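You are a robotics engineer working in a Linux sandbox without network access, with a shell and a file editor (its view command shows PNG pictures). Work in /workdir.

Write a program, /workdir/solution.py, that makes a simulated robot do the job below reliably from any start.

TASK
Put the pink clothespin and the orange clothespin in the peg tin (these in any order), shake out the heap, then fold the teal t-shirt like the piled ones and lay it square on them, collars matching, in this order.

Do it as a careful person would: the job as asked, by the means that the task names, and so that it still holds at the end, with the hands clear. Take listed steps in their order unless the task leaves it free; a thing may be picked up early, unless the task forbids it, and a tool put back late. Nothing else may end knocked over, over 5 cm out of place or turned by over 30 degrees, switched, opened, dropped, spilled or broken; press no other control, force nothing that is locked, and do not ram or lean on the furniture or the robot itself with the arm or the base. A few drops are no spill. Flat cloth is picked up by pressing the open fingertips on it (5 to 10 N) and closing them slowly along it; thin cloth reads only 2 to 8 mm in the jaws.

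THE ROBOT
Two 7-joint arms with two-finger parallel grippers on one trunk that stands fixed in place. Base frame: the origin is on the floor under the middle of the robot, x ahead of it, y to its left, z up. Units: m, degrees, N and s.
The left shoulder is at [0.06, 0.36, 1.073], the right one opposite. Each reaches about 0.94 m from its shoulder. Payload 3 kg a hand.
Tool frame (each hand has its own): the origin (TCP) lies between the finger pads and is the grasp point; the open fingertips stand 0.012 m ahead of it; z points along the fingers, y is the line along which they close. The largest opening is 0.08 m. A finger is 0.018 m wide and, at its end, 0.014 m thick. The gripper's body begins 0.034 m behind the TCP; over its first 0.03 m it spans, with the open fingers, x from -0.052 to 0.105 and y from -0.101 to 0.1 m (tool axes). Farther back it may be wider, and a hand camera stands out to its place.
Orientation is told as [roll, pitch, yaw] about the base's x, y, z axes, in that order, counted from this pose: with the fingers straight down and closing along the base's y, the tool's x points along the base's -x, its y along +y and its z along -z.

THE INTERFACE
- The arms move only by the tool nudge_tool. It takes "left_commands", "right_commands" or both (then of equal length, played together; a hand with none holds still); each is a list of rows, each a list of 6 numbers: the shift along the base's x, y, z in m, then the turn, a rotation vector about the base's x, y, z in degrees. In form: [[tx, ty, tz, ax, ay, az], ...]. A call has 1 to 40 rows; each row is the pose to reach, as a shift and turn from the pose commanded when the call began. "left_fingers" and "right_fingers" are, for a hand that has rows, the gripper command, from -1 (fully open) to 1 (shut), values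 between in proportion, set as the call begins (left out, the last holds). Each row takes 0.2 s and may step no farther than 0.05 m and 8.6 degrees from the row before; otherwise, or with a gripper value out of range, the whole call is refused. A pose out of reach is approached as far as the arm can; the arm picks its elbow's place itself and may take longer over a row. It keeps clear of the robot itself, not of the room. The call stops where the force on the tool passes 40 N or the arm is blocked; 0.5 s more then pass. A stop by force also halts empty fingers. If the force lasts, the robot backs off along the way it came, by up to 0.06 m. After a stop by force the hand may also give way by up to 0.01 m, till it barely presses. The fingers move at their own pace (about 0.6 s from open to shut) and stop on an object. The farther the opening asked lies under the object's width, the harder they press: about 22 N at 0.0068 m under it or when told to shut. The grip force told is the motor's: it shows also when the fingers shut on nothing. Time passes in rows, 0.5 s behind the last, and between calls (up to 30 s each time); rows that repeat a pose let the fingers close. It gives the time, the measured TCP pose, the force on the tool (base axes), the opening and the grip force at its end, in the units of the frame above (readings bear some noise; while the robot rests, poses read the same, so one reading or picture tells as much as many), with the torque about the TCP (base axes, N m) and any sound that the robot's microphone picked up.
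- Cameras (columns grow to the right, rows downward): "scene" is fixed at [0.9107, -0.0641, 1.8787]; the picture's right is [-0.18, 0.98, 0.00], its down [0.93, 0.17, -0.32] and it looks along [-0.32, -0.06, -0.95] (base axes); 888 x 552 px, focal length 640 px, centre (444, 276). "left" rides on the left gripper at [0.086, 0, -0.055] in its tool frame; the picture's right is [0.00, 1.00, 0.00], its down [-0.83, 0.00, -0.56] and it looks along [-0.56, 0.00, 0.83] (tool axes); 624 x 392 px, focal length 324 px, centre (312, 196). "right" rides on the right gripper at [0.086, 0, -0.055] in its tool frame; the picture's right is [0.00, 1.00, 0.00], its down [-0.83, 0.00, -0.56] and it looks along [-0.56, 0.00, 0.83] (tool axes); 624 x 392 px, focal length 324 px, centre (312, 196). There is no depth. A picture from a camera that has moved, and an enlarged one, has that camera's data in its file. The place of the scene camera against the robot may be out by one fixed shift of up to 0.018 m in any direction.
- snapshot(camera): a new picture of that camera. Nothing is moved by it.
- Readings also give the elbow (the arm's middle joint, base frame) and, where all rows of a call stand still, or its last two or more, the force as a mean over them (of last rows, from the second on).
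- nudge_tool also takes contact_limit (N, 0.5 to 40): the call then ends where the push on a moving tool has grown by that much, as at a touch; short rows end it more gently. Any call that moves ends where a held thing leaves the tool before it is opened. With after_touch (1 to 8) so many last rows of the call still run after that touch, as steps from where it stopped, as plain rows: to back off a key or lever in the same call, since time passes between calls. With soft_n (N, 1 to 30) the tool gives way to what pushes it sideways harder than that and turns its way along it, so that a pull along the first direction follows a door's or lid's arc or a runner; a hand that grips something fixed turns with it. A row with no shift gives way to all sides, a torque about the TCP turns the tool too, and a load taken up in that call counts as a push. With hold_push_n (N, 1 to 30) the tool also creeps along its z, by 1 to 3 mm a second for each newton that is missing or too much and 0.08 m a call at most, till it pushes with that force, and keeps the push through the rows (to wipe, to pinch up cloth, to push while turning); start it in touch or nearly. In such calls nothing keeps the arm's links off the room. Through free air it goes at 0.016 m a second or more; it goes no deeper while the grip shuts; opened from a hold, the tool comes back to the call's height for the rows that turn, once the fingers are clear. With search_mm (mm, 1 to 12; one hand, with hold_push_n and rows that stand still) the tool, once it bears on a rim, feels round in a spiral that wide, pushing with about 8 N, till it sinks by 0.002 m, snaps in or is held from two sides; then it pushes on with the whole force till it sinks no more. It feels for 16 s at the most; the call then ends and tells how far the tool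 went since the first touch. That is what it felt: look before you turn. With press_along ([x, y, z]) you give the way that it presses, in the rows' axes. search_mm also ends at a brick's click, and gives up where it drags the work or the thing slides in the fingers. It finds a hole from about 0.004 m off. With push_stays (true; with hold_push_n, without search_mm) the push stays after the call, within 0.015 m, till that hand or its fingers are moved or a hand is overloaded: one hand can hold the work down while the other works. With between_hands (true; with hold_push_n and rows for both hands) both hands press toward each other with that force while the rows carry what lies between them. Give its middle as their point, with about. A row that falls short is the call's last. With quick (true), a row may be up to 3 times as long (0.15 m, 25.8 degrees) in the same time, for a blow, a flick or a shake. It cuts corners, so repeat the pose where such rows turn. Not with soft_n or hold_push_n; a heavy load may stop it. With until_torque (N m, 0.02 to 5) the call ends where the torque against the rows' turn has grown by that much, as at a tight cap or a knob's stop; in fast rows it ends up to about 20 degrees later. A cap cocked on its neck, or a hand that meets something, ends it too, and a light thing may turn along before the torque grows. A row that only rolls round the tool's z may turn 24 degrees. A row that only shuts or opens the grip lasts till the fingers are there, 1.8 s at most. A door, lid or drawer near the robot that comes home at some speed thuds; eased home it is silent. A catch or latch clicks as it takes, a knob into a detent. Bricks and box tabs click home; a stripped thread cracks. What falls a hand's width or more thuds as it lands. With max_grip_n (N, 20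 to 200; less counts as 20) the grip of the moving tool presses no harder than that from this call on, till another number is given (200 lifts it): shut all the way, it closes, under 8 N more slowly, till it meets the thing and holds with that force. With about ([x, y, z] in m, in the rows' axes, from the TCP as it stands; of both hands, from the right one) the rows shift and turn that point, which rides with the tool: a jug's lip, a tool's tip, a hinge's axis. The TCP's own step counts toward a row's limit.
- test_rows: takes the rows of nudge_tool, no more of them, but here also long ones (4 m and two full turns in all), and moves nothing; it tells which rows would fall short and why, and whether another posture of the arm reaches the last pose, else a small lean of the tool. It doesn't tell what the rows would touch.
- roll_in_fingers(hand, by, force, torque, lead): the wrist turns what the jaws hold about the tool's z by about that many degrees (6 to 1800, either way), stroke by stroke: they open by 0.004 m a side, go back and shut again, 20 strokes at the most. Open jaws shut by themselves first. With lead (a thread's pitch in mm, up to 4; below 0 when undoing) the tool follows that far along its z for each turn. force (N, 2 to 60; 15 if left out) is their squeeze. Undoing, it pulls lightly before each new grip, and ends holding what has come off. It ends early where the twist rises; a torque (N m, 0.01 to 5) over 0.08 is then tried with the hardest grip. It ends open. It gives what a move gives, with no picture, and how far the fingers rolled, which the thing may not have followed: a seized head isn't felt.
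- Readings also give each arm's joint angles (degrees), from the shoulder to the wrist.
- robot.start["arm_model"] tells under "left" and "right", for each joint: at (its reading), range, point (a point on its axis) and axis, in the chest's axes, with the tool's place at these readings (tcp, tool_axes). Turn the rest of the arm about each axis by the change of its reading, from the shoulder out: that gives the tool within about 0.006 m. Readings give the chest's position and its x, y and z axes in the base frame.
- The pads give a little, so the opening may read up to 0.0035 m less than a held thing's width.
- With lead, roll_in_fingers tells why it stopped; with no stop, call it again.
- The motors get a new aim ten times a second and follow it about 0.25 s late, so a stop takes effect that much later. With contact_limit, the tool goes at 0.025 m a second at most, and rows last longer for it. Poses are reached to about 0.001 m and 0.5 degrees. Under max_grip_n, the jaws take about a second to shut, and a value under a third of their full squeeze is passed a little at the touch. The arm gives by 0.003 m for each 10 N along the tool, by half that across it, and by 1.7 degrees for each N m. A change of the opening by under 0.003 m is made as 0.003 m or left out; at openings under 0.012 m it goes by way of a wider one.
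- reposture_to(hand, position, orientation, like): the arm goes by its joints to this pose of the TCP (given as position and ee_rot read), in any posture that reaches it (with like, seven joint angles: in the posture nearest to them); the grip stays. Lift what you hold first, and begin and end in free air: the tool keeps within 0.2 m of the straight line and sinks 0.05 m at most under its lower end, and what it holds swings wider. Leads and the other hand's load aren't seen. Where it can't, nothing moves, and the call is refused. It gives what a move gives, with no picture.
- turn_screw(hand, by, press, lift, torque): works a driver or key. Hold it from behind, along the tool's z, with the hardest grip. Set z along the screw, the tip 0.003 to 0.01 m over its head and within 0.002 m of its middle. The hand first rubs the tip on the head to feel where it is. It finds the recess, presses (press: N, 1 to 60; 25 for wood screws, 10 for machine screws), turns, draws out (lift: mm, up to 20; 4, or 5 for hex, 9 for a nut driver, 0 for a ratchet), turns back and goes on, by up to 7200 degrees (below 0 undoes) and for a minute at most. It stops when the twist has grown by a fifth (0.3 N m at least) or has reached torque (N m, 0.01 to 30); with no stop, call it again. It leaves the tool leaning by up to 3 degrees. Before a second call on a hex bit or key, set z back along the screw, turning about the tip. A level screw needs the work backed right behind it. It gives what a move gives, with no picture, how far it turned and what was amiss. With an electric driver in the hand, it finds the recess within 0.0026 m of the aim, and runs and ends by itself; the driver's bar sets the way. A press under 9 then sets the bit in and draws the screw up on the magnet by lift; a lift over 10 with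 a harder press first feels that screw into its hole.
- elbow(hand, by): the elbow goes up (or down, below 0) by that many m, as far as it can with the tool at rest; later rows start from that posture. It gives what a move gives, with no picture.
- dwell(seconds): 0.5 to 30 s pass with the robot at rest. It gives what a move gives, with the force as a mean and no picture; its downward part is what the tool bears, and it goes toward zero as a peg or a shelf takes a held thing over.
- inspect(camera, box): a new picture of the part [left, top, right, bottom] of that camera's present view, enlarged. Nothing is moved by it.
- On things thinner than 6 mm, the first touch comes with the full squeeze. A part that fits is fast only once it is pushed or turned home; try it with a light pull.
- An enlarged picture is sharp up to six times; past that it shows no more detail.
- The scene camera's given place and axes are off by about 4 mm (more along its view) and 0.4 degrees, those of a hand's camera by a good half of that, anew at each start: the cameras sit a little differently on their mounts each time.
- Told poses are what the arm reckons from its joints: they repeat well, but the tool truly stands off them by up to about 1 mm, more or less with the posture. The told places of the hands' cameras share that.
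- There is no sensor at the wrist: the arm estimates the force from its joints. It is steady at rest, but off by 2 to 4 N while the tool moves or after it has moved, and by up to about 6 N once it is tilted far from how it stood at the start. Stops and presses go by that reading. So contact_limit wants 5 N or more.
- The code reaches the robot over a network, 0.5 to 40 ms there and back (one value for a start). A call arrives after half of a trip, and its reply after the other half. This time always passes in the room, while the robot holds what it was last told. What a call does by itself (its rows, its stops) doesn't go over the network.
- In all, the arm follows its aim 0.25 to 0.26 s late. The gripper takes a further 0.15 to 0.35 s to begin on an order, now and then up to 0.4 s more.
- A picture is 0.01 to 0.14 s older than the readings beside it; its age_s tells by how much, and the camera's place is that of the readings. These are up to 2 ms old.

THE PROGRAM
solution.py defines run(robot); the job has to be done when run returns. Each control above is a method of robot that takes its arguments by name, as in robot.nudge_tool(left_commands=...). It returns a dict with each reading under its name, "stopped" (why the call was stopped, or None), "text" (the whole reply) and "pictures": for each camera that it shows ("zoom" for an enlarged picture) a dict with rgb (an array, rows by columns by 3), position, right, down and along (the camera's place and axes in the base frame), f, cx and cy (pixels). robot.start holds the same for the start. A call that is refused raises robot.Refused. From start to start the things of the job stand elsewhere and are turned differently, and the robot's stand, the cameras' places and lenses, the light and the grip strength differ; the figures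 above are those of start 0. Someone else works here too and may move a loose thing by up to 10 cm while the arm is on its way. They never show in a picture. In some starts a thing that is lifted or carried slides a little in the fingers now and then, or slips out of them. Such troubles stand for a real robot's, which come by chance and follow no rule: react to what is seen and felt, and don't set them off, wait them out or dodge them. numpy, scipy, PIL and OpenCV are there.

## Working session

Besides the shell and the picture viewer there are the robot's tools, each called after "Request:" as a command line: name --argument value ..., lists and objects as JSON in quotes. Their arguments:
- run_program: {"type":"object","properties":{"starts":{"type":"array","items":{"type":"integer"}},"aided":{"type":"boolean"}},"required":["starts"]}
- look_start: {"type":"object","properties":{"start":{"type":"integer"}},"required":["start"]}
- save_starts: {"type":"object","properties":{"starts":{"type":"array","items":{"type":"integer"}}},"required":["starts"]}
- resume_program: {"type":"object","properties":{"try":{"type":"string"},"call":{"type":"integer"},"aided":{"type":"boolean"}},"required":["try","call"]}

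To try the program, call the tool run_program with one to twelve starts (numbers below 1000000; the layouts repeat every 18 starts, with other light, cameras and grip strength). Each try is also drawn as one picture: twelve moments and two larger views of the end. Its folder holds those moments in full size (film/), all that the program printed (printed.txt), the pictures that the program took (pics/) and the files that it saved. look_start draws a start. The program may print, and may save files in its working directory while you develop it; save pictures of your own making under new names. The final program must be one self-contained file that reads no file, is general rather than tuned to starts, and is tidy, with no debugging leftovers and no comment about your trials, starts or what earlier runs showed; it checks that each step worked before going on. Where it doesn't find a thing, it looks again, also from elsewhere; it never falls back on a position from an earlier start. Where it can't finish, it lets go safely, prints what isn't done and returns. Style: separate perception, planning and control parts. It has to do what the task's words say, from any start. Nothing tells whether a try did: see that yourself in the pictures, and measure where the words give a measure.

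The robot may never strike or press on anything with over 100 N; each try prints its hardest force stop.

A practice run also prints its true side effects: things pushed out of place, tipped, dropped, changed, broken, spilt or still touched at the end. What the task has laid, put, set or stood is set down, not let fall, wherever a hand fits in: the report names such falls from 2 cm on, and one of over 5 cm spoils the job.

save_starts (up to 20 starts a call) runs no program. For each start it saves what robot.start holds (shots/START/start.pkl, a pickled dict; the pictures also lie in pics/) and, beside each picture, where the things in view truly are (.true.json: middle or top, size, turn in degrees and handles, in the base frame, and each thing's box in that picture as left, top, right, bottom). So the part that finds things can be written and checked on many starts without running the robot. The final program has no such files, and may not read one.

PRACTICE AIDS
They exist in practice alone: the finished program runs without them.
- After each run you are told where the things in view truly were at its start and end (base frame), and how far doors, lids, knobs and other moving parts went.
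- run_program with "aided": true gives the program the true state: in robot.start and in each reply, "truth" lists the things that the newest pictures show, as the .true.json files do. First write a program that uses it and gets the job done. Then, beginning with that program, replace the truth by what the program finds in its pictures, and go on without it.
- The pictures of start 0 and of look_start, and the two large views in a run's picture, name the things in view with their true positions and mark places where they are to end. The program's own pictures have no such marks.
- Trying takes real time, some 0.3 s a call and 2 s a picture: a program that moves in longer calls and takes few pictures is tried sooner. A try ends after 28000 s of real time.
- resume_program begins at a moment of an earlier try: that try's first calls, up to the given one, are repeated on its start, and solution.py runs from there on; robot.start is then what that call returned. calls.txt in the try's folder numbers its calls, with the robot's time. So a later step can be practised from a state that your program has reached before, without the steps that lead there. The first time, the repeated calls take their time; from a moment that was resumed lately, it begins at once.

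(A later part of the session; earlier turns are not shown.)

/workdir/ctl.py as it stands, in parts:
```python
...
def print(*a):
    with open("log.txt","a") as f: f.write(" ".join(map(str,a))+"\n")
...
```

View /workdir/tmp/a.jpg

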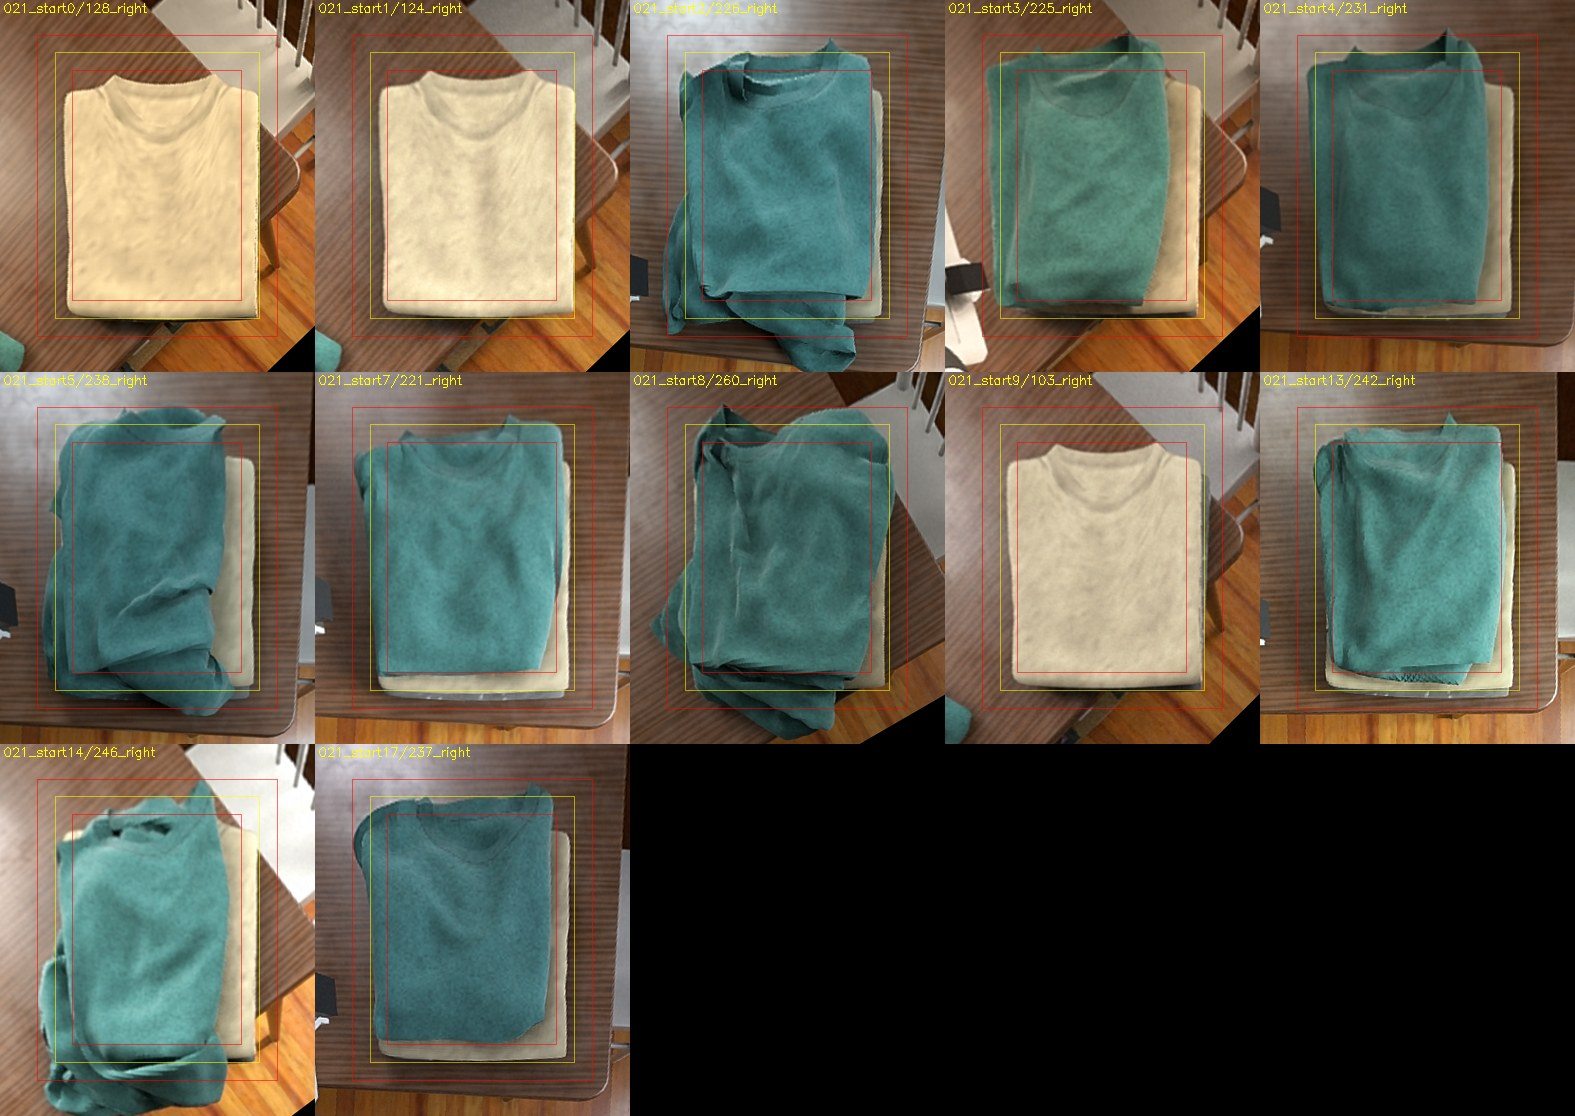

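Request:
run_program --starts '[0,1,2,3,4,5,7,8,9,13,14,17]' --aided true

```text
start 0: the program ran to its end; ended at 180 s after 120 calls; force stops 3, the hardest at 40 N; side effects: line pile is still touched; line pile is still touched; picture: runs/024_start0/film.png
truly, at the start (base frame, m): pink clothespin middle [0.677, -0.593, 0.758], turned -98.0 degrees; peg tin inside top [0.658, 0.321, 0.754], turned -101.0 degrees; orange clothespin middle [0.78, -0.57, 0.758], turned -90.0 degrees; teal t-shirt middle [0.724, 0.005, 0.791], its own corners (two of the hem, then the upper outer ends) [[0.629, -0.008, 0.759], [0.732, 0.027, 0.751], [0.638, -0.102, 0.758], [0.649, 0.069, 0.751]], the middle of its top edge [0.83, -0.029, 0.754], 12% lying open; folded beige t-shirt middle [0.765, -0.399, 0.779], turned -87.0 degrees
truly, at the end (base frame, m): pink clothespin middle [0.656, 0.34, 0.762], turned -100.0 degrees; peg tin inside top [0.658, 0.321, 0.754], turned -101.0 degrees; orange clothespin middle [0.652, 0.296, 0.762], turned -99.0 degrees; teal t-shirt middle [0.724, 0.005, 0.791], its own corners (two of the hem, then the upper outer ends) [[0.629, -0.008, 0.759], [0.732, 0.027, 0.751], [0.638, -0.102, 0.758], [0.649, 0.069, 0.751]], the middle of its top edge [0.83, -0.029, 0.754], 12% lying open; folded grey t-shirt middle [0.766, -0.392, 0.759], turned -86.0 degrees; folded beige t-shirt middle [0.765, -0.392, 0.78], turned -85.0 degrees
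{'in': (13, 18), 'most': 13, 'height': 0.022, 'lift': 0.005}
^^
  File "solution.py", line 569, in travel
    raise Trouble(f"a move was stopped ({stopped})")
<run_path>.Trouble: a move was stopped (stopped in row 2 (right hand): the force on the tool passed its limit at 40 N (the readings are from after the stop); the commanded pose is now the measured one)

start 1: the program ran to its end; ended at 167 s after 111 calls; force stops 2, the hardest at 40 N; side effects: none; picture: runs/024_start1/film.png
truly, at the start (base frame, m): pink clothespin middle [0.633, -0.588, 0.758], turned -103.0 degrees; peg tin inside top [0.631, 0.297, 0.754], turned -87.0 degrees; orange clothespin middle [0.757, -0.592, 0.758], turned -94.0 degrees; teal t-shirt middle [0.724, 0.005, 0.791], its own corners (two of the hem, then the upper outer ends) [[0.629, -0.008, 0.759], [0.732, 0.027, 0.751], [0.638, -0.102, 0.758], [0.649, 0.069, 0.751]], the middle of its top edge [0.83, -0.029, 0.754], 12% lying open; peg tin middle [0.631, 0.297, 0.767], turned -87.0 degrees; folded beige t-shirt middle [0.765, -0.399, 0.779], turned -87.0 degrees
truly, at the end (base frame, m): pink clothespin middle [0.628, 0.274, 0.762], turned -89.0 degrees; peg tin inside top [0.631, 0.297, 0.754], turned -87.0 degrees; orange clothespin middle [0.629, 0.315, 0.762], turned -89.0 degrees; teal t-shirt middle [0.724, 0.005, 0.791], its own corners (two of the hem, then the upper outer ends) [[0.629, -0.008, 0.759], [0.732, 0.027, 0.751], [0.638, -0.102, 0.758], [0.649, 0.069, 0.751]], the middle of its top edge [0.83, -0.029, 0.754], 12% lying open; folded grey t-shirt middle [0.751, -0.402, 0.759], turned -90.0 degrees; folded beige t-shirt middle [0.741, -0.423, 0.779], turned -99.0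 degrees
{'in': (11, 18), 'most': 14, 'height': 0.02, 'lift': 0.012}

start 2: the program ran to its end; ended at 175 s after 123 calls; force stops 1, the hardest at 40 N; side effects: line pile was pushed out of place; picture: runs/024_start2/film.png
truly, at the start (base frame, m): pink clothespin middle [0.65, -0.58, 0.758], turned -80.0 degrees; peg tin inside top [0.659, 0.321, 0.754], turned -98.0 degrees; orange clothespin middle [0.763, -0.578, 0.758], turned -90.0 degrees; teal t-shirt middle [0.736, -0.025, 0.791], its own corners (two of the hem, then the upper outer ends) [[0.831, -0.012, 0.759], [0.728, -0.047, 0.751], [0.822, 0.082, 0.758], [0.811, -0.089, 0.751]], the middle of its top edge [0.63, 0.009, 0.754], 12% lying open; peg tin middle [0.659, 0.321, 0.767], turned -98.0 degrees
truly, at the end (base frame, m): pink clothespin middle [0.658, 0.344, 0.762], turned -101.0 degrees; peg tin inside top [0.659, 0.321, 0.754], turned -98.0 degrees; orange clothespin middle [0.657, 0.301, 0.762], turned -100.0 degrees; teal t-shirt middle [0.734, -0.026, 0.789], its own corners (two of the hem, then the upper outer ends) [[0.831, -0.012, 0.759], [0.728, -0.047, 0.751], [0.822, 0.083, 0.758], [0.812, -0.089, 0.751]], the middle of its top edge [0.63, 0.009, 0.754], 12% lying open; folded beige t-shirt middle [0.724, -0.435, 0.779], turned -110.0 degrees; folded grey t-shirt middle [0.784, -0.39, 0.759], turned -85.0 degrees
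{'in': (5, 6), 'most': 20, 'height': 0.02, 'lift': 0.005}
Trying again: the orange pin was missed

start 3: the program ran to its end; ended at 166 s after 111 calls; force stops 0; side effects: none; picture: runs/024_start3/film.png
truly, at the start (base frame, m): pink clothespin middle [0.632, -0.586, 0.758], turned -86.0 degrees; peg tin inside top [0.659, 0.318, 0.754], turned -68.0 degrees; orange clothespin middle [0.747, -0.575, 0.758], turned -91.0 degrees; teal t-shirt middle [0.724, 0.005, 0.791], its own corners (two of the hem, then the upper outer ends) [[0.629, -0.008, 0.759], [0.732, 0.027, 0.751], [0.638, -0.102, 0.758], [0.649, 0.069, 0.751]], the middle of its top edge [0.83, -0.029, 0.754], 12% lying open; folded beige t-shirt middle [0.765, -0.399, 0.779], turned -87.0 degrees; folded grey t-shirt middle [0.77, -0.405, 0.759], turned -90.0 degrees; peg tin middle [0.659, 0.318, 0.767], turned -68.0 degrees
truly, at the end (base frame, m): pink clothespin middle [0.661, 0.295, 0.762], turned -67.0 degrees; peg tin inside top [0.659, 0.318, 0.754], turned -68.0 degrees; orange clothespin middle [0.647, 0.329, 0.762], turned -69.0 degrees; teal t-shirt middle [0.724, 0.005, 0.791], its own corners (two of the hem, then the upper outer ends) [[0.629, -0.008, 0.759], [0.732, 0.027, 0.751], [0.638, -0.102, 0.758], [0.649, 0.069, 0.751]], the middle of its top edge [0.83, -0.029, 0.754], 12% lying open; folded beige t-shirt middle [0.769, -0.394, 0.779], turned -87.0 degrees; folded grey t-shirt middle [0.791, -0.387, 0.759], turned -87.0 degrees
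{'in': (5, 6), 'most': 20, 'height': 0.02, 'lift': 0.0}

start 4: the program ran to its end; ended at 177 s after 123 calls; force stops 1, the hardest at 40 N; side effects: line pile was pushed out of place; line pile was pushed out of place; picture: runs/024_start4/film.png
truly, at the start (base frame, m): pink clothespin middle [0.643, -0.592, 0.758], turned -82.0 degrees; peg tin inside top [0.682, 0.314, 0.754], turned -106.0 degrees; orange clothespin middle [0.74, -0.591, 0.758], turned -93.0 degrees; teal t-shirt middle [0.736, -0.025, 0.791], its own corners (two of the hem, then the upper outer ends) [[0.831, -0.012, 0.759], [0.728, -0.047, 0.751], [0.822, 0.082, 0.758], [0.811, -0.089, 0.751]], the middle of its top edge [0.63, 0.009, 0.754], 12% lying open; folded beige t-shirt middle [0.76, -0.366, 0.779], turned -88.0 degrees; folded grey t-shirt middle [0.766, -0.373, 0.759], turned -91.0 degrees
truly, at the end (base frame, m): pink clothespin middle [0.681, 0.329, 0.762], turned -105.0 degrees; peg tin inside top [0.682, 0.314, 0.754], turned -106.0 degrees; orange clothespin middle [0.673, 0.289, 0.762], turned -105.0 degrees; teal t-shirt middle [0.732, -0.027, 0.788], its own corners (two of the hem, then the upper outer ends) [[0.831, -0.012, 0.759], [0.728, -0.047, 0.751], [0.821, 0.083, 0.758], [0.812, -0.089, 0.751]], the middle of its top edge [0.63, 0.01, 0.754], 12% lying open; folded beige t-shirt middle [0.708, -0.45, 0.779], turned -104.0 degrees; folded grey t-shirt middle [0.824, -0.353, 0.759], turned -73.0 degrees
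{'in': (13, 18), 'most': 13, 'height': 0.022, 'lift': 0.005}

start 5: the program ran to its end; ended at 126 s after 100 calls; force stops 1, the hardest at 42 N; side effects: line pile is still touched; line pile is still touched; picture: runs/024_start5/film.png
truly, at the start (base frame, m): pink clothespin middle [0.664, -0.587, 0.758], turned -85.0 degrees; peg tin inside top [0.679, 0.298, 0.754], turned -84.0 degrees; orange clothespin middle [0.772, -0.595, 0.758], turned -84.0 degrees; teal t-shirt middle [0.736, -0.025, 0.791], its own corners (two of the hem, then the upper outer ends) [[0.831, -0.012, 0.759], [0.728, -0.047, 0.751], [0.822, 0.082, 0.758], [0.811, -0.089, 0.751]], the middle of its top edge [0.63, 0.009, 0.754], 12% lying open; folded beige t-shirt middle [0.765, -0.399, 0.779], turned -87.0 degrees; folded grey t-shirt middle [0.77, -0.405, 0.759], turned -90.0 degrees; peg tin middle [0.679, 0.298, 0.767], turned -84.0 degrees
truly, at the end (base frame, m): pink clothespin middle [0.676, 0.277, 0.762], turned -85.0 degrees; peg tin inside top [0.679, 0.298, 0.754], turned -84.0 degrees; orange clothespin middle [0.677, 0.318, 0.762], turned -89.0 degrees; teal t-shirt middle [0.733, -0.027, 0.788], its own corners (two of the hem, then the upper outer ends) [[0.831, -0.012, 0.759], [0.728, -0.047, 0.751], [0.82, 0.084, 0.758], [0.812, -0.089, 0.751]], the middle of its top edge [0.63, 0.009, 0.754], 12% lying open; folded beige t-shirt middle [0.773, -0.391, 0.781], turned -85.0 degrees; folded grey t-shirt middle [0.787, -0.385, 0.759], turned -78.0 degrees
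{'in': (11, 18), 'most': 14, 'height': 0.02, 'lift': 0.012}
^^
  File "solution.py", line 569, in travel
    raise Trouble(f"a move was stopped ({stopped})")
<run_path>.Trouble: a move was stopped (stopped in row 2 (right hand): the force on the tool passed its limit at 42 N (the readings are from after the stop); the commanded pose is now the measured one)

start 7: the program ran to its end; ended at 166 s after 113 calls; force stops 2, the hardest at 40 N; side effects: none; picture: runs/024_start7/film.png
truly, at the start (base frame, m): pink clothespin middle [0.642, -0.59, 0.758], turned -80.0 degrees; peg tin inside top [0.639, 0.294, 0.754], turned -74.0 degrees; orange clothespin middle [0.75, -0.579, 0.758], turned -81.0 degrees; teal t-shirt middle [0.724, 0.005, 0.791], its own corners (two of the hem, then the upper outer ends) [[0.629, -0.008, 0.759], [0.732, 0.027, 0.751], [0.638, -0.102, 0.758], [0.649, 0.069, 0.751]], the middle of its top edge [0.83, -0.029, 0.754], 12% lying open; folded beige t-shirt middle [0.762, -0.393, 0.779], turned -88.0 degrees; folded grey t-shirt middle [0.769, -0.4, 0.759], turned -91.0 degrees
truly, at the end (base frame, m): pink clothespin middle [0.643, 0.275, 0.762], turned -77.0 degrees; peg tin inside top [0.639, 0.294, 0.754], turned -74.0 degrees; orange clothespin middle [0.63, 0.315, 0.762], turned -74.0 degrees; teal t-shirt middle [0.724, 0.005, 0.791], its own corners (two of the hem, then the upper outer ends) [[0.629, -0.008, 0.759], [0.732, 0.027, 0.751], [0.638, -0.102, 0.758], [0.649, 0.069, 0.751]], the middle of its top edge [0.83, -0.029, 0.754], 12% lying open; folded beige t-shirt middle [0.735, -0.418, 0.779], turned -103.0 degrees; folded grey t-shirt middle [0.741, -0.42, 0.759], turned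 -103.0 degrees
{'in': (5, 6), 'most': 20, 'height': 0.02, 'lift': 0.005}

start 8: the program ran to its end; ended at 168 s after 111 calls; force stops 0; side effects: none; picture: runs/024_start8/film.png
truly, at the start (base frame, m): pink clothespin middle [0.657, -0.573, 0.758], turned -93.0 degrees; peg tin inside top [0.678, 0.317, 0.754], turned -120.0 degrees; orange clothespin middle [0.774, -0.589, 0.758], turned -88.0 degrees; teal t-shirt middle [0.736, -0.025, 0.791], its own corners (two of the hem, then the upper outer ends) [[0.831, -0.012, 0.759], [0.728, -0.047, 0.751], [0.822, 0.082, 0.758], [0.811, -0.089, 0.751]], the middle of its top edge [0.63, 0.009, 0.754], 12% lying open; peg tin middle [0.678, 0.317, 0.767], turned -120.0 degrees
truly, at the end (base frame, m): pink clothespin middle [0.684, 0.337, 0.762], turned -119.0 degrees; peg tin inside top [0.678, 0.317, 0.754], turned -120.0 degrees; orange clothespin middle [0.669, 0.296, 0.762], turned -116.0 degrees; teal t-shirt middle [0.734, -0.026, 0.789], its own corners (two of the hem, then the upper outer ends) [[0.831, -0.012, 0.759], [0.728, -0.047, 0.751], [0.821, 0.083, 0.758], [0.812, -0.089, 0.751]], the middle of its top edge [0.63, 0.009, 0.754], 12% lying open; folded grey t-shirt middle [0.754, -0.388, 0.759], turned -87.0 degrees; folded beige t-shirt middle [0.766, -0.392, 0.779], turned -87.0 degrees
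{'in': (5, 6), 'most': 20, 'height': 0.02, 'lift': 0.0}

start 9: the program ran to its end; ended at 179 s after 124 calls; force stops 1, the hardest at 40 N; side effects: line pile was pushed out of place; picture: runs/024_start9/film.png
truly, at the start (base frame, m): pink clothespin middle [0.673, -0.58, 0.758], turned -90.0 degrees; peg tin inside top [0.645, 0.303, 0.754], turned -101.0 degrees; orange clothespin middle [0.775, -0.579, 0.758], turned -86.0 degrees; teal t-shirt middle [0.724, 0.005, 0.791], its own corners (two of the hem, then the upper outer ends) [[0.629, -0.008, 0.759], [0.732, 0.027, 0.751], [0.638, -0.102, 0.758], [0.649, 0.069, 0.751]], the middle of its top edge [0.83, -0.029, 0.754], 12% lying open; folded beige t-shirt middle [0.753, -0.388, 0.779], turned -87.0 degrees; folded grey t-shirt middle [0.758, -0.393, 0.759], turned -90.0 degrees
truly, at the end (base frame, m): pink clothespin middle [0.645, 0.323, 0.762], turned -101.0 degrees; peg tin inside top [0.645, 0.303, 0.754], turned -101.0 degrees; orange clothespin middle [0.64, 0.282, 0.762], turned -100.0 degrees; teal t-shirt middle [0.724, 0.005, 0.791], its own corners (two of the hem, then the upper outer ends) [[0.629, -0.008, 0.759], [0.732, 0.027, 0.751], [0.638, -0.102, 0.758], [0.649, 0.069, 0.751]], the middle of its top edge [0.83, -0.029, 0.754], 12% lying open; folded beige t-shirt middle [0.756, -0.377, 0.779], turned -83.0 degrees; folded grey t-shirt middle [0.787, -0.342, 0.759], turned -70.0 degrees
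{'in': (13, 18), 'most': 13, 'height': 0.022, 'lift': 0.005}
Trying again: a move was stopped (stopped in row 6 (right hand): the held thing left the tool; the commanded pose is now the measured one)

start 13: the program ran to its end; ended at 128 s after 100 calls; force stops 1, the hardest at 40 N; side effects: line pile is still touched; line pile is still touched; picture: runs/024_start13/film.png
truly, at the start (base frame, m): pink clothespin middle [0.658, -0.577, 0.758], turned -90.0 degrees; peg tin inside top [0.657, 0.295, 0.754], turned -120.0 degrees; orange clothespin middle [0.763, -0.59, 0.758], turned -82.0 degrees; teal t-shirt middle [0.736, -0.025, 0.791], its own corners (two of the hem, then the upper outer ends) [[0.831, -0.012, 0.759], [0.728, -0.047, 0.751], [0.822, 0.082, 0.758], [0.811, -0.089, 0.751]], the middle of its top edge [0.63, 0.009, 0.754], 12% lying open; folded beige t-shirt middle [0.765, -0.399, 0.779], turned -87.0 degrees; folded grey t-shirt middle [0.77, -0.405, 0.759], turned -90.0 degrees
truly, at the end (base frame, m): pink clothespin middle [0.663, 0.313, 0.762], turned -120.0 degrees; peg tin inside top [0.657, 0.295, 0.754], turned -120.0 degrees; orange clothespin middle [0.641, 0.277, 0.762], turned -120.0 degrees; teal t-shirt middle [0.734, -0.026, 0.789], its own corners (two of the hem, then the upper outer ends) [[0.831, -0.012, 0.759], [0.728, -0.047, 0.751], [0.821, 0.084, 0.758], [0.812, -0.089, 0.751]], the middle of its top edge [0.63, 0.009, 0.754], 12% lying open; folded beige t-shirt middle [0.771, -0.396, 0.781], turned -86.0 degrees; folded grey t-shirt middle [0.783, -0.393, 0.759], turned -80.0 degrees
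{'in': (11, 18), 'most': 14, 'height': 0.02, 'lift': 0.012}
^^
  File "solution.py", line 569, in travel
    raise Trouble(f"a move was stopped ({stopped})")
<run_path>.Trouble: a move was stopped (stopped in row 2 (right hand): the force on the tool passed its limit at 40 N (the readings are from after the stop); the commanded pose is now the measured one)

start 14: the program ran to its end; ended at 175 s after 125 calls; force stops 2, the hardest at 40 N; side effects: none; picture: runs/024_start14/film.png
truly, at the start (base frame, m): pink clothespin middle [0.648, -0.595, 0.758], turned -94.0 degrees; peg tin inside top [0.673, 0.291, 0.754], turned -62.0 degrees; orange clothespin middle [0.76, -0.597, 0.758], turned -90.0 degrees; teal t-shirt middle [0.736, -0.025, 0.791], its own corners (two of the hem, then the upper outer ends) [[0.831, -0.012, 0.759], [0.728, -0.047, 0.751], [0.822, 0.082, 0.758], [0.811, -0.089, 0.751]], the middle of its top edge [0.63, 0.009, 0.754], 12% lying open; folded beige t-shirt middle [0.765, -0.399, 0.779], turned -87.0 degrees
truly, at the end (base frame, m): pink clothespin middle [0.677, 0.268, 0.762], turned -62.0 degrees; peg tin inside top [0.673, 0.291, 0.754], turned -62.0 degrees; orange clothespin middle [0.658, 0.3, 0.762], turned -63.0 degrees; teal t-shirt middle [0.734, -0.026, 0.789], its own corners (two of the hem, then the upper outer ends) [[0.831, -0.012, 0.759], [0.728, -0.047, 0.751], [0.821, 0.083, 0.758], [0.812, -0.089, 0.751]], the middle of its top edge [0.63, 0.009, 0.754], 12% lying open; folded beige t-shirt middle [0.763, -0.397, 0.779], turned -85.0 degrees; folded grey t-shirt middle [0.777, -0.394, 0.759], turned -86.0 degrees
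{'in': (5, 6), 'most': 20, 'height': 0.02, 'lift': 0.005}

start 17: the program ran to its end; ended at 177 s after 131 calls; force stops 0; side effects: none; picture: runs/024_start17/film.png
truly, at the start (base frame, m): pink clothespin middle [0.649, -0.581, 0.758], turned -94.0 degrees; peg tin inside top [0.642, 0.323, 0.754], turned -105.0 degrees; orange clothespin middle [0.771, -0.591, 0.758], turned -98.0 degrees; teal t-shirt middle [0.736, -0.025, 0.791], its own corners (two of the hem, then the upper outer ends) [[0.831, -0.012, 0.759], [0.728, -0.047, 0.751], [0.822, 0.082, 0.758], [0.811, -0.089, 0.751]], the middle of its top edge [0.63, 0.009, 0.754], 12% lying open; peg tin middle [0.642, 0.323, 0.767], turned -105.0 degrees
truly, at the end (base frame, m): pink clothespin middle [0.642, 0.341, 0.762], turned -103.0 degrees; peg tin inside top [0.642, 0.323, 0.754], turned -105.0 degrees; orange clothespin middle [0.636, 0.299, 0.762], turned -102.0 degrees; teal t-shirt middle [0.736, -0.025, 0.791], its own corners (two of the hem, then the upper outer ends) [[0.831, -0.012, 0.759], [0.728, -0.047, 0.751], [0.822, 0.082, 0.758], [0.811, -0.089, 0.751]], the middle of its top edge [0.63, 0.009, 0.754], 12% lying open; folded beige t-shirt middle [0.782, -0.398, 0.779], turned -86.0 degrees; folded grey t-shirt middle [0.787, -0.392, 0.759], turned -86.0 degrees
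{'in': (5, 6), 'most': 20, 'height': 0.02, 'lift': 0.0}
```

```bash
cd /workdir; for n in 0 4 9 1 5 13 2 7 14 3 8 17; do d=runs/024_start$n; echo "== $n $(grep -c Traceback $d/log.txt)"; grep -E '^(SLID|PILE)' $d/log.txt | paste - - | sed -e 's/SLID //; s/None/ok/' | awk '{print}' | python -c "
import sys,re
for l in sys.stdin:
    print('  ',re.sub(r'-?\d\.\d{4}',lambda m:'%.0f'%(1000*float(m.group(0))) if abs(float(m.group(0)))<0.9 else '%.0f'%float(m.group(0)),l.strip()).replace('\t',' '))
"; done
```

```text
== 0 1
   [-0.12, 11.0] ok 778 773 PILE [9, -0.007] 1 ([-0.083, -0.003], -26.0)
   [-0.165, 11.0] ok 0.773 778 PILE [2, -1] 1 ([-0.071, -0.02], -28.0)
   [-0.165, 11.0] row 16 (right  779 0.784 PILE [-4, -4] -4 ([-0.014, -0.01], -5.0)
   [-0.12, 11.0] ok 778 774 PILE [9, -8] -1 ([-0.013, 0.0], -5.0)
   [-0.165, 11.0] ok 779 774 PILE [0, -2] 591 ([-0.006, -0.008], -3.0)
   [-0.165, 11.0] ok 778 780
== 4 0
   [-0.12, 11.0] ok 778 774 PILE [7, 1] 0.0 ([-0.068, -0.003], -22.0)
   [-0.165, 11.0] ok 774 770 PILE [10, 7] 1 ([-0.069, -0.012], -16.0)
   [-0.165, 13.0] ok 0.775 779 PILE [4, 11] 3 ([-0.047, -0.014], 3.0)
   [-0.12, 11.0] ok 778 773 PILE [10, 3] -2 ([-0.184, -0.055], -51.0)
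   [-0.165, 11.0] ok 777 778 PILE [-8, -27] 2 ([-0.186, -0.093], -48.0)
   [-0.15, 11.0] row 12 (right  774 790 PILE [-54, -83] -14 ([-0.116, -0.097], -31.0)
== 9 0
   [-0.12, 11.0] ok 776 773 PILE [10, 2] -603 ([-0.083, -0.006], -29.0)
   [-0.165, 11.0] ok 775 777 PILE [-1, 4] 0.0 ([-0.079, -0.019], -32.0)
   [-0.165, 11.0] row 7 (right h 774 780 PILE [-66, -45] -37 ([-0.067, -0.02], -24.0)
   [-0.15, 11.0] ok 0.775 773 PILE [4, 6] 0.0 ([-0.118, -0.001], -31.0)
   [-0.165, 11.0] ok 775 773 PILE [3, 7] 0.0 ([-0.086, -0.032], -31.0)
   [-0.165, 12.0] ok 781 778 PILE [0.004, 10] 5 ([-0.031, -0.035], -13.0)
== 1 0
   [-0.125, 11.0] ok 772 771 PILE [7, -5] 579 ([-0.133, -0.011], -48.0)
   [-0.165, 11.0] ok 769 770 PILE [2, -3] 0.0 ([-0.102, -0.039], -48.0)
   [-0.165, 12.0] row 8 (right h 781 782 PILE [-64, -41] -3593 ([-0.061, -0.044], -30.0)
   [-0.15, 11.0] ok 771 771 PILE [7, -3] 1 ([-0.117, -0.006], -37.0)
   [-0.165, 11.0] ok 776 770 PILE [4, -1] 2 ([-0.087, -0.035], -36.0)
   [-0.165, 11.0] row 13 (right  786 784 PILE [-24, -20] -13 ([-0.01, -0.021], -9.0)
== 5 1
   [-0.125, 11.0] ok 778 772 PILE [8, -1] 1 ([-0.137, -0.014], -47.0)
   [-0.165, 11.0] ok 772 771 PILE [4, 2] 0.0 ([-0.108, -0.041], -46.0)
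   [-0.165, 12.0] ok 782 784
== 13 1
   [-0.12, 11.0] ok 776 770 PILE [13, -11] 2 ([-0.138, -0.019], -45.0)
   [-0.165, 11.0] ok 772 770 PILE [6, -2] 2 ([-0.105, -0.041], -45.0)
   [-0.165, 11.0] ok 781 783
== 2 0
   [-0.14, 11.0] ok 774 774 PILE [13, 1] 3 ([-0.029, 0.006], -7.0)
   [-0.165, 11.0] ok 0.777 769 PILE [0, 2] 2 ([-0.032, 0.002], -6.0)
   [-0.16, 11.0] ok 778 774 PILE [4, 0.009] 4 ([-0.029, -0.021], -6.0)
   [-0.135, 11.0] ok 775 776 PILE [34, 14] 7.125 ([-0.102, -0.009], -31.0)
   [-0.165, 11.0] ok 772 0.771 PILE [5, 3] 2 ([-0.097, -0.027], -37.0)
   [-0.165, 11.0] row 10 (right  0.774 781 PILE [-41, -34] -22 ([-0.06, -0.045], -25.0)
== 7 0
   [-0.125, 11.0] ok 781 774 PILE [0.01, -2] 579 ([0.001, -0.002], 0.0)
   [-0.165, 11.0] ok 776 774 PILE [2, 2] 2 ([0.001, -0.005], -1.0)
   [-0.16, 11.0] row 5 (right h 776 776 PILE [-80, -45] -36 ([0.001, -0.005], 0.0)
   [-0.15, 11.0] ok 777 773 PILE [6, 2] 437 ([0.0, -0.002], -1.0)
   [-0.165, 11.0] ok 776 0.771 PILE [1, 5] 3 ([0.0, -0.003], 0.0)
   [-0.155, 11.0] row 12 (right  777 776 PILE [-28, -25] -15 ([-0.006, 0.002], 0.0)
== 14 0
   [-0.145, 11.0] ok 776 0.773 PILE [12, 0.001] 2 ([-0.01, 0.002], -3.0)
   [-0.165, 11.0] ok 775 768 PILE [-1, 3] 0.0 ([-0.009, 0.002], -1.0)
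   [-0.165, 11.0] row 5 (right h 776 774 PILE [-87, -0.033] -39 ([-0.009, 0.0], -1.0)
   [-0.155, 11.0] ok 776 772 PILE [5, 0.002] 2 ([-0.007, 0.005], -1.0)
   [-0.165, 11.0] ok 778 774 PILE [1, 0] 2 ([-0.006, 0.003], 0.0)
   [-0.16, 11.0] row 17 (right  776 778 PILE [-2, 0] 3 ([-0.014, -0.003], 1.0)
== 3 0
   [-0.15, 11.0] ok 0.773 770 PILE [40, 21] 9 ([-0.004, 0.003], 1.0)
   [-0.165, 11.0] ok 774 769 PILE [9, 15] 4 ([-0.003, 0.004], 1.0)
   [-0.16, 11.0] ok 771 772 PILE [16, 3] 0.0 ([-0.014, -0.004], 1.0)
   [-0.16, 11.0] ok 774 770 PILE [31, 16] 6 ([-0.02, 0.001], -3.0)
   [-0.165, 11.0] ok 773 770 PILE [0, 8] 0.0 ([-0.017, 0.006], -3.0)
   [-0.165, 11.0] ok 769 772 PILE [5, 5] 834 ([-0.022, -0.007], 0.0)
== 8 0
   [-0.13, 11.0] ok 769 770 PILE [9, 4] 4 ([0.005, 0.0], 1.0)
   [-0.165, 11.0] ok 0.775 0.769 PILE [-11, 10] 5 ([0.014, -0.01], 1.0)
   [-0.14, 11.0] ok 768 772 PILE [-10, 4] 3 ([0.007, -0.001], 1.0)
   [-0.12, 11.0] ok 0.77 0.77 PILE [13, 4] 4 ([0.012, -0.009], 0.0)
   [-0.165, 11.0] ok 775 769 PILE [-4, 9] 2 ([0.015, -0.016], 0.0)
   [-0.155, 11.0] ok 770 773 PILE [7, 4] 606 ([0.012, -0.004], 0.0)
== 17 0
   [-0.145, 11.0] ok 770 771 PILE [95, 112] 52 ([-0.005, 0.002], 3.0)
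   [-0.165, 11.0] ok 774 770 PILE [17, 0.011] 6 ([0.006, -0.002], 2.0)
   [-0.165, 11.0] ok 770 772 PILE [18, 2] 3 ([-0.003, -0.003], 1.0)
   [-0.165, 11.0] ok 771 772 PILE [102, 100] 42 ([-0.005, 0.005], 1.0)
   [-0.165, 11.0] ok 775 770 PILE [0.013, 8] 4 ([0.003, -0.005], 0.0)
   [-0.165, 11.0] ok 770 771 PILE [17, 0.001] 354 ([-0.005, -0.006], 0.0)
```

```bash
cd /workdir && ls && cat b.sh && wc -l src/*.py && cat src/a_head.py && cat src/var.py src/dbg.py
```

```text
b.sh
chain.py
clear.py
common.py
crop.py
ctl.py
data.py
exp.py
exp_fold.py
exp_swing.py
exp_t.py
fin.py
kin.py
lg.py
lib.py
mock.py
mock2.py
mont.py
nt.py
old
opt.py
pics
runs
see.py
shots
sol.py
solution.py
src
st.py
start0
t.py
t2.py
t_cross.py
t_end.py
t_neck.py
t_sl.py
t_tab.py
t_w.py
tmp
tv.py
cd /workdir; cat src/a_head.py src/b_see.py src/c_plan.py src/d_control.py src/e_job.py src/var.py src/dbg.py > solution.py; python -m pyflakes solution.py 2>/dev/null | head
   84 src/a_head.py
  293 src/b_see.py
  131 src/c_plan.py
  110 src/d_control.py
   33 src/dbg.py
  395 src/e_job.py
    4 src/var.py
   66 src/x1.py
   18 src/x2.py
 1134 total
"""Put two clothespins in the peg tin, shake out a t-shirt, fold it and lay it on the pile.

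Lengths are in metres, angles in degrees, and places in the robot's base frame.
"""
from dataclasses import dataclass

import cv2
import numpy as np
from scipy import ndimage, optimize, stats
from scipy.spatial.transform import Rotation

LEFT, RIGHT = "left", "right"
HANDS = (LEFT, RIGHT)
SHOULDER = {LEFT: np.array([0.06, 0.36]), RIGHT: np.array([0.06, -0.36])}
TABLE = 0.75                # height of the table top
PILE_TOP = TABLE + 0.039
PILE_LENGTH, PILE_WIDTH = 0.372, 0.286
TIN_RIM = TABLE + 0.035
FINGERTIP = 0.012           # the fingertips stand this far ahead of the tool's origin


class Trouble(Exception):
    """A step did not turn out as it should."""


# ---------------------------------------------------------------------------------------------
# Geometry
# ---------------------------------------------------------------------------------------------

FINGERS_DOWN = np.diag([-1.0, 1.0, -1.0])


def heading(angle):
    """Unit vector in the table's plane."""
    return np.array([np.cos(np.radians(angle)), np.sin(np.radians(angle))])


def bearing(vector):
    return float(np.degrees(np.arctan2(vector[1], vector[0])))


def nearest_turn(angle, wanted, period=360.0):
    """The angle, moved by whole periods to lie nearest to the wanted one."""
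    return wanted + (angle - wanted + period / 2) % period - period / 2


def at(xy, z):
    return np.array([xy[0], xy[1], z], float)


def tool(yaw=0.0, lean=0.0, towards=None):
    """Fingers down and turned by yaw, their tips then swung by lean towards a bearing."""
    x, y = heading(yaw if towards is None else towards)
    swing = Rotation.from_rotvec(lean * np.array([y, -x, 0.0]), degrees=True)
    return (swing * Rotation.from_euler("z", yaw, degrees=True)).as_matrix() @ FINGERS_DOWN


@dataclass
class Place:
    """A point of the table's plane with a direction: ahead along it, and left across it."""
    centre: np.ndarray
    angle: float

    def point(self, ahead, left=0.0):
        return (self.centre + np.multiply.outer(ahead, heading(self.angle))
                + np.multiply.outer(left, heading(self.angle + 90)))

    def local(self, points):
        offset = np.asarray(points) - self.centre
        return np.stack([offset @ heading(self.angle), offset @ heading(self.angle + 90)], -1)


@dataclass
class Box(Place):
    """A rectangle about a place, its length running ahead."""
    length: float
    width: float

    def step_to(self, point):
        """The shortest step from the rectangle to a point beside it."""
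        half = np.array([self.length, self.width]) / 2
        return point - self.point(*np.clip(self.local(point), -half, half))


def variant(n):
    k=[0,1,2,3,4,5,7,8,9,13,14,17].index(n)
    fold,end=['SA','TT','SB','TA'][k//3]
    return dict(ahead=[0,0.04,0][k%3],delay=[0,0,1][k%3],fold=fold,end=end,hold=0.128 if fold+end=='TT' else 0.117)

# ===== development shim =====
import time as _time, sys as _sys, json as _json, traceback as _tb
STARTX={0.5046:0,0.6081:1,0.5667:2,0.6719:3,0.3334:4,0.4792:5,0.4814:6,0.4078:7,0.5684:8,0.4058:9,0.4815:10,0.3344:11,0.4837:12,0.4057:13,0.524:14,0.5711:15,0.4077:16,0.6441:17}
def note(*a):
    with open("log.txt","a") as f: f.write(" ".join(str(np.round(x,4).tolist()) if isinstance(x,(np.ndarray,float)) else str(x) for x in a)+"\n")
class Spy:
    def __init__(s,r):
        s.r=r; s.start=r.start; s.Refused=r.Refused; s.t0=_time.time(); s.truth=r.start.get('truth',[]); s.n=0
        x=r.start['left_position'][0]; s.layout=STARTX[min(STARTX,key=lambda k:abs(k-x))]
    def __getattr__(s,name):
        def call(**k):
            L=getattr(s.r,name)(**k); s.n+=1
            f=_sys._getframe(1); who=[]
            while f and len(who)<2:
                if f.f_code.co_name not in ('move','travel','stay','set_gap','picture','reposture','<dictcomp>','<listcomp>','peek'): who.append(f"{f.f_code.co_name}:{f.f_lineno}")
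                f=f.f_back
            if name in('snapshot','inspect'):
                s.truth=L.get('truth',s.truth)
                note(f"#{s.n} PIC {k['camera']} {who[0]}",_json.dumps([{a:t[a] for a in t if a in('name','centre','top','yaw','own_corners','neck','top_z','lies_open','corners')} for t in L.get('truth',[])]))
            else:
                note(f"#{s.n} [{L['time']:.1f}s rt{_time.time()-s.t0:.0f}] {' '.join(who)} stop={L['stopped']}")
                for h in HANDS: note('    ',h[0],L[h+'_position'],L[h+'_ee_rot'],'F',L[h+'_wrist_force'],'gap',L[h+'_finger_gap'],'q',L[h+'_joint angles'])
            return L
        return call
    def thing(s,name): return next((t for t in s.truth if name in t['name']),None)
def peek(job): job.look('scene')
V={}
_run=run
def run(robot):
    spy=Spy(robot); V.update(variant(spy.layout)); note('VARIANT',V); print(V)
    try: _run(spy)
    except Exception: note(_tb.format_exc()); print(_tb.format_exc()[-300:])
```

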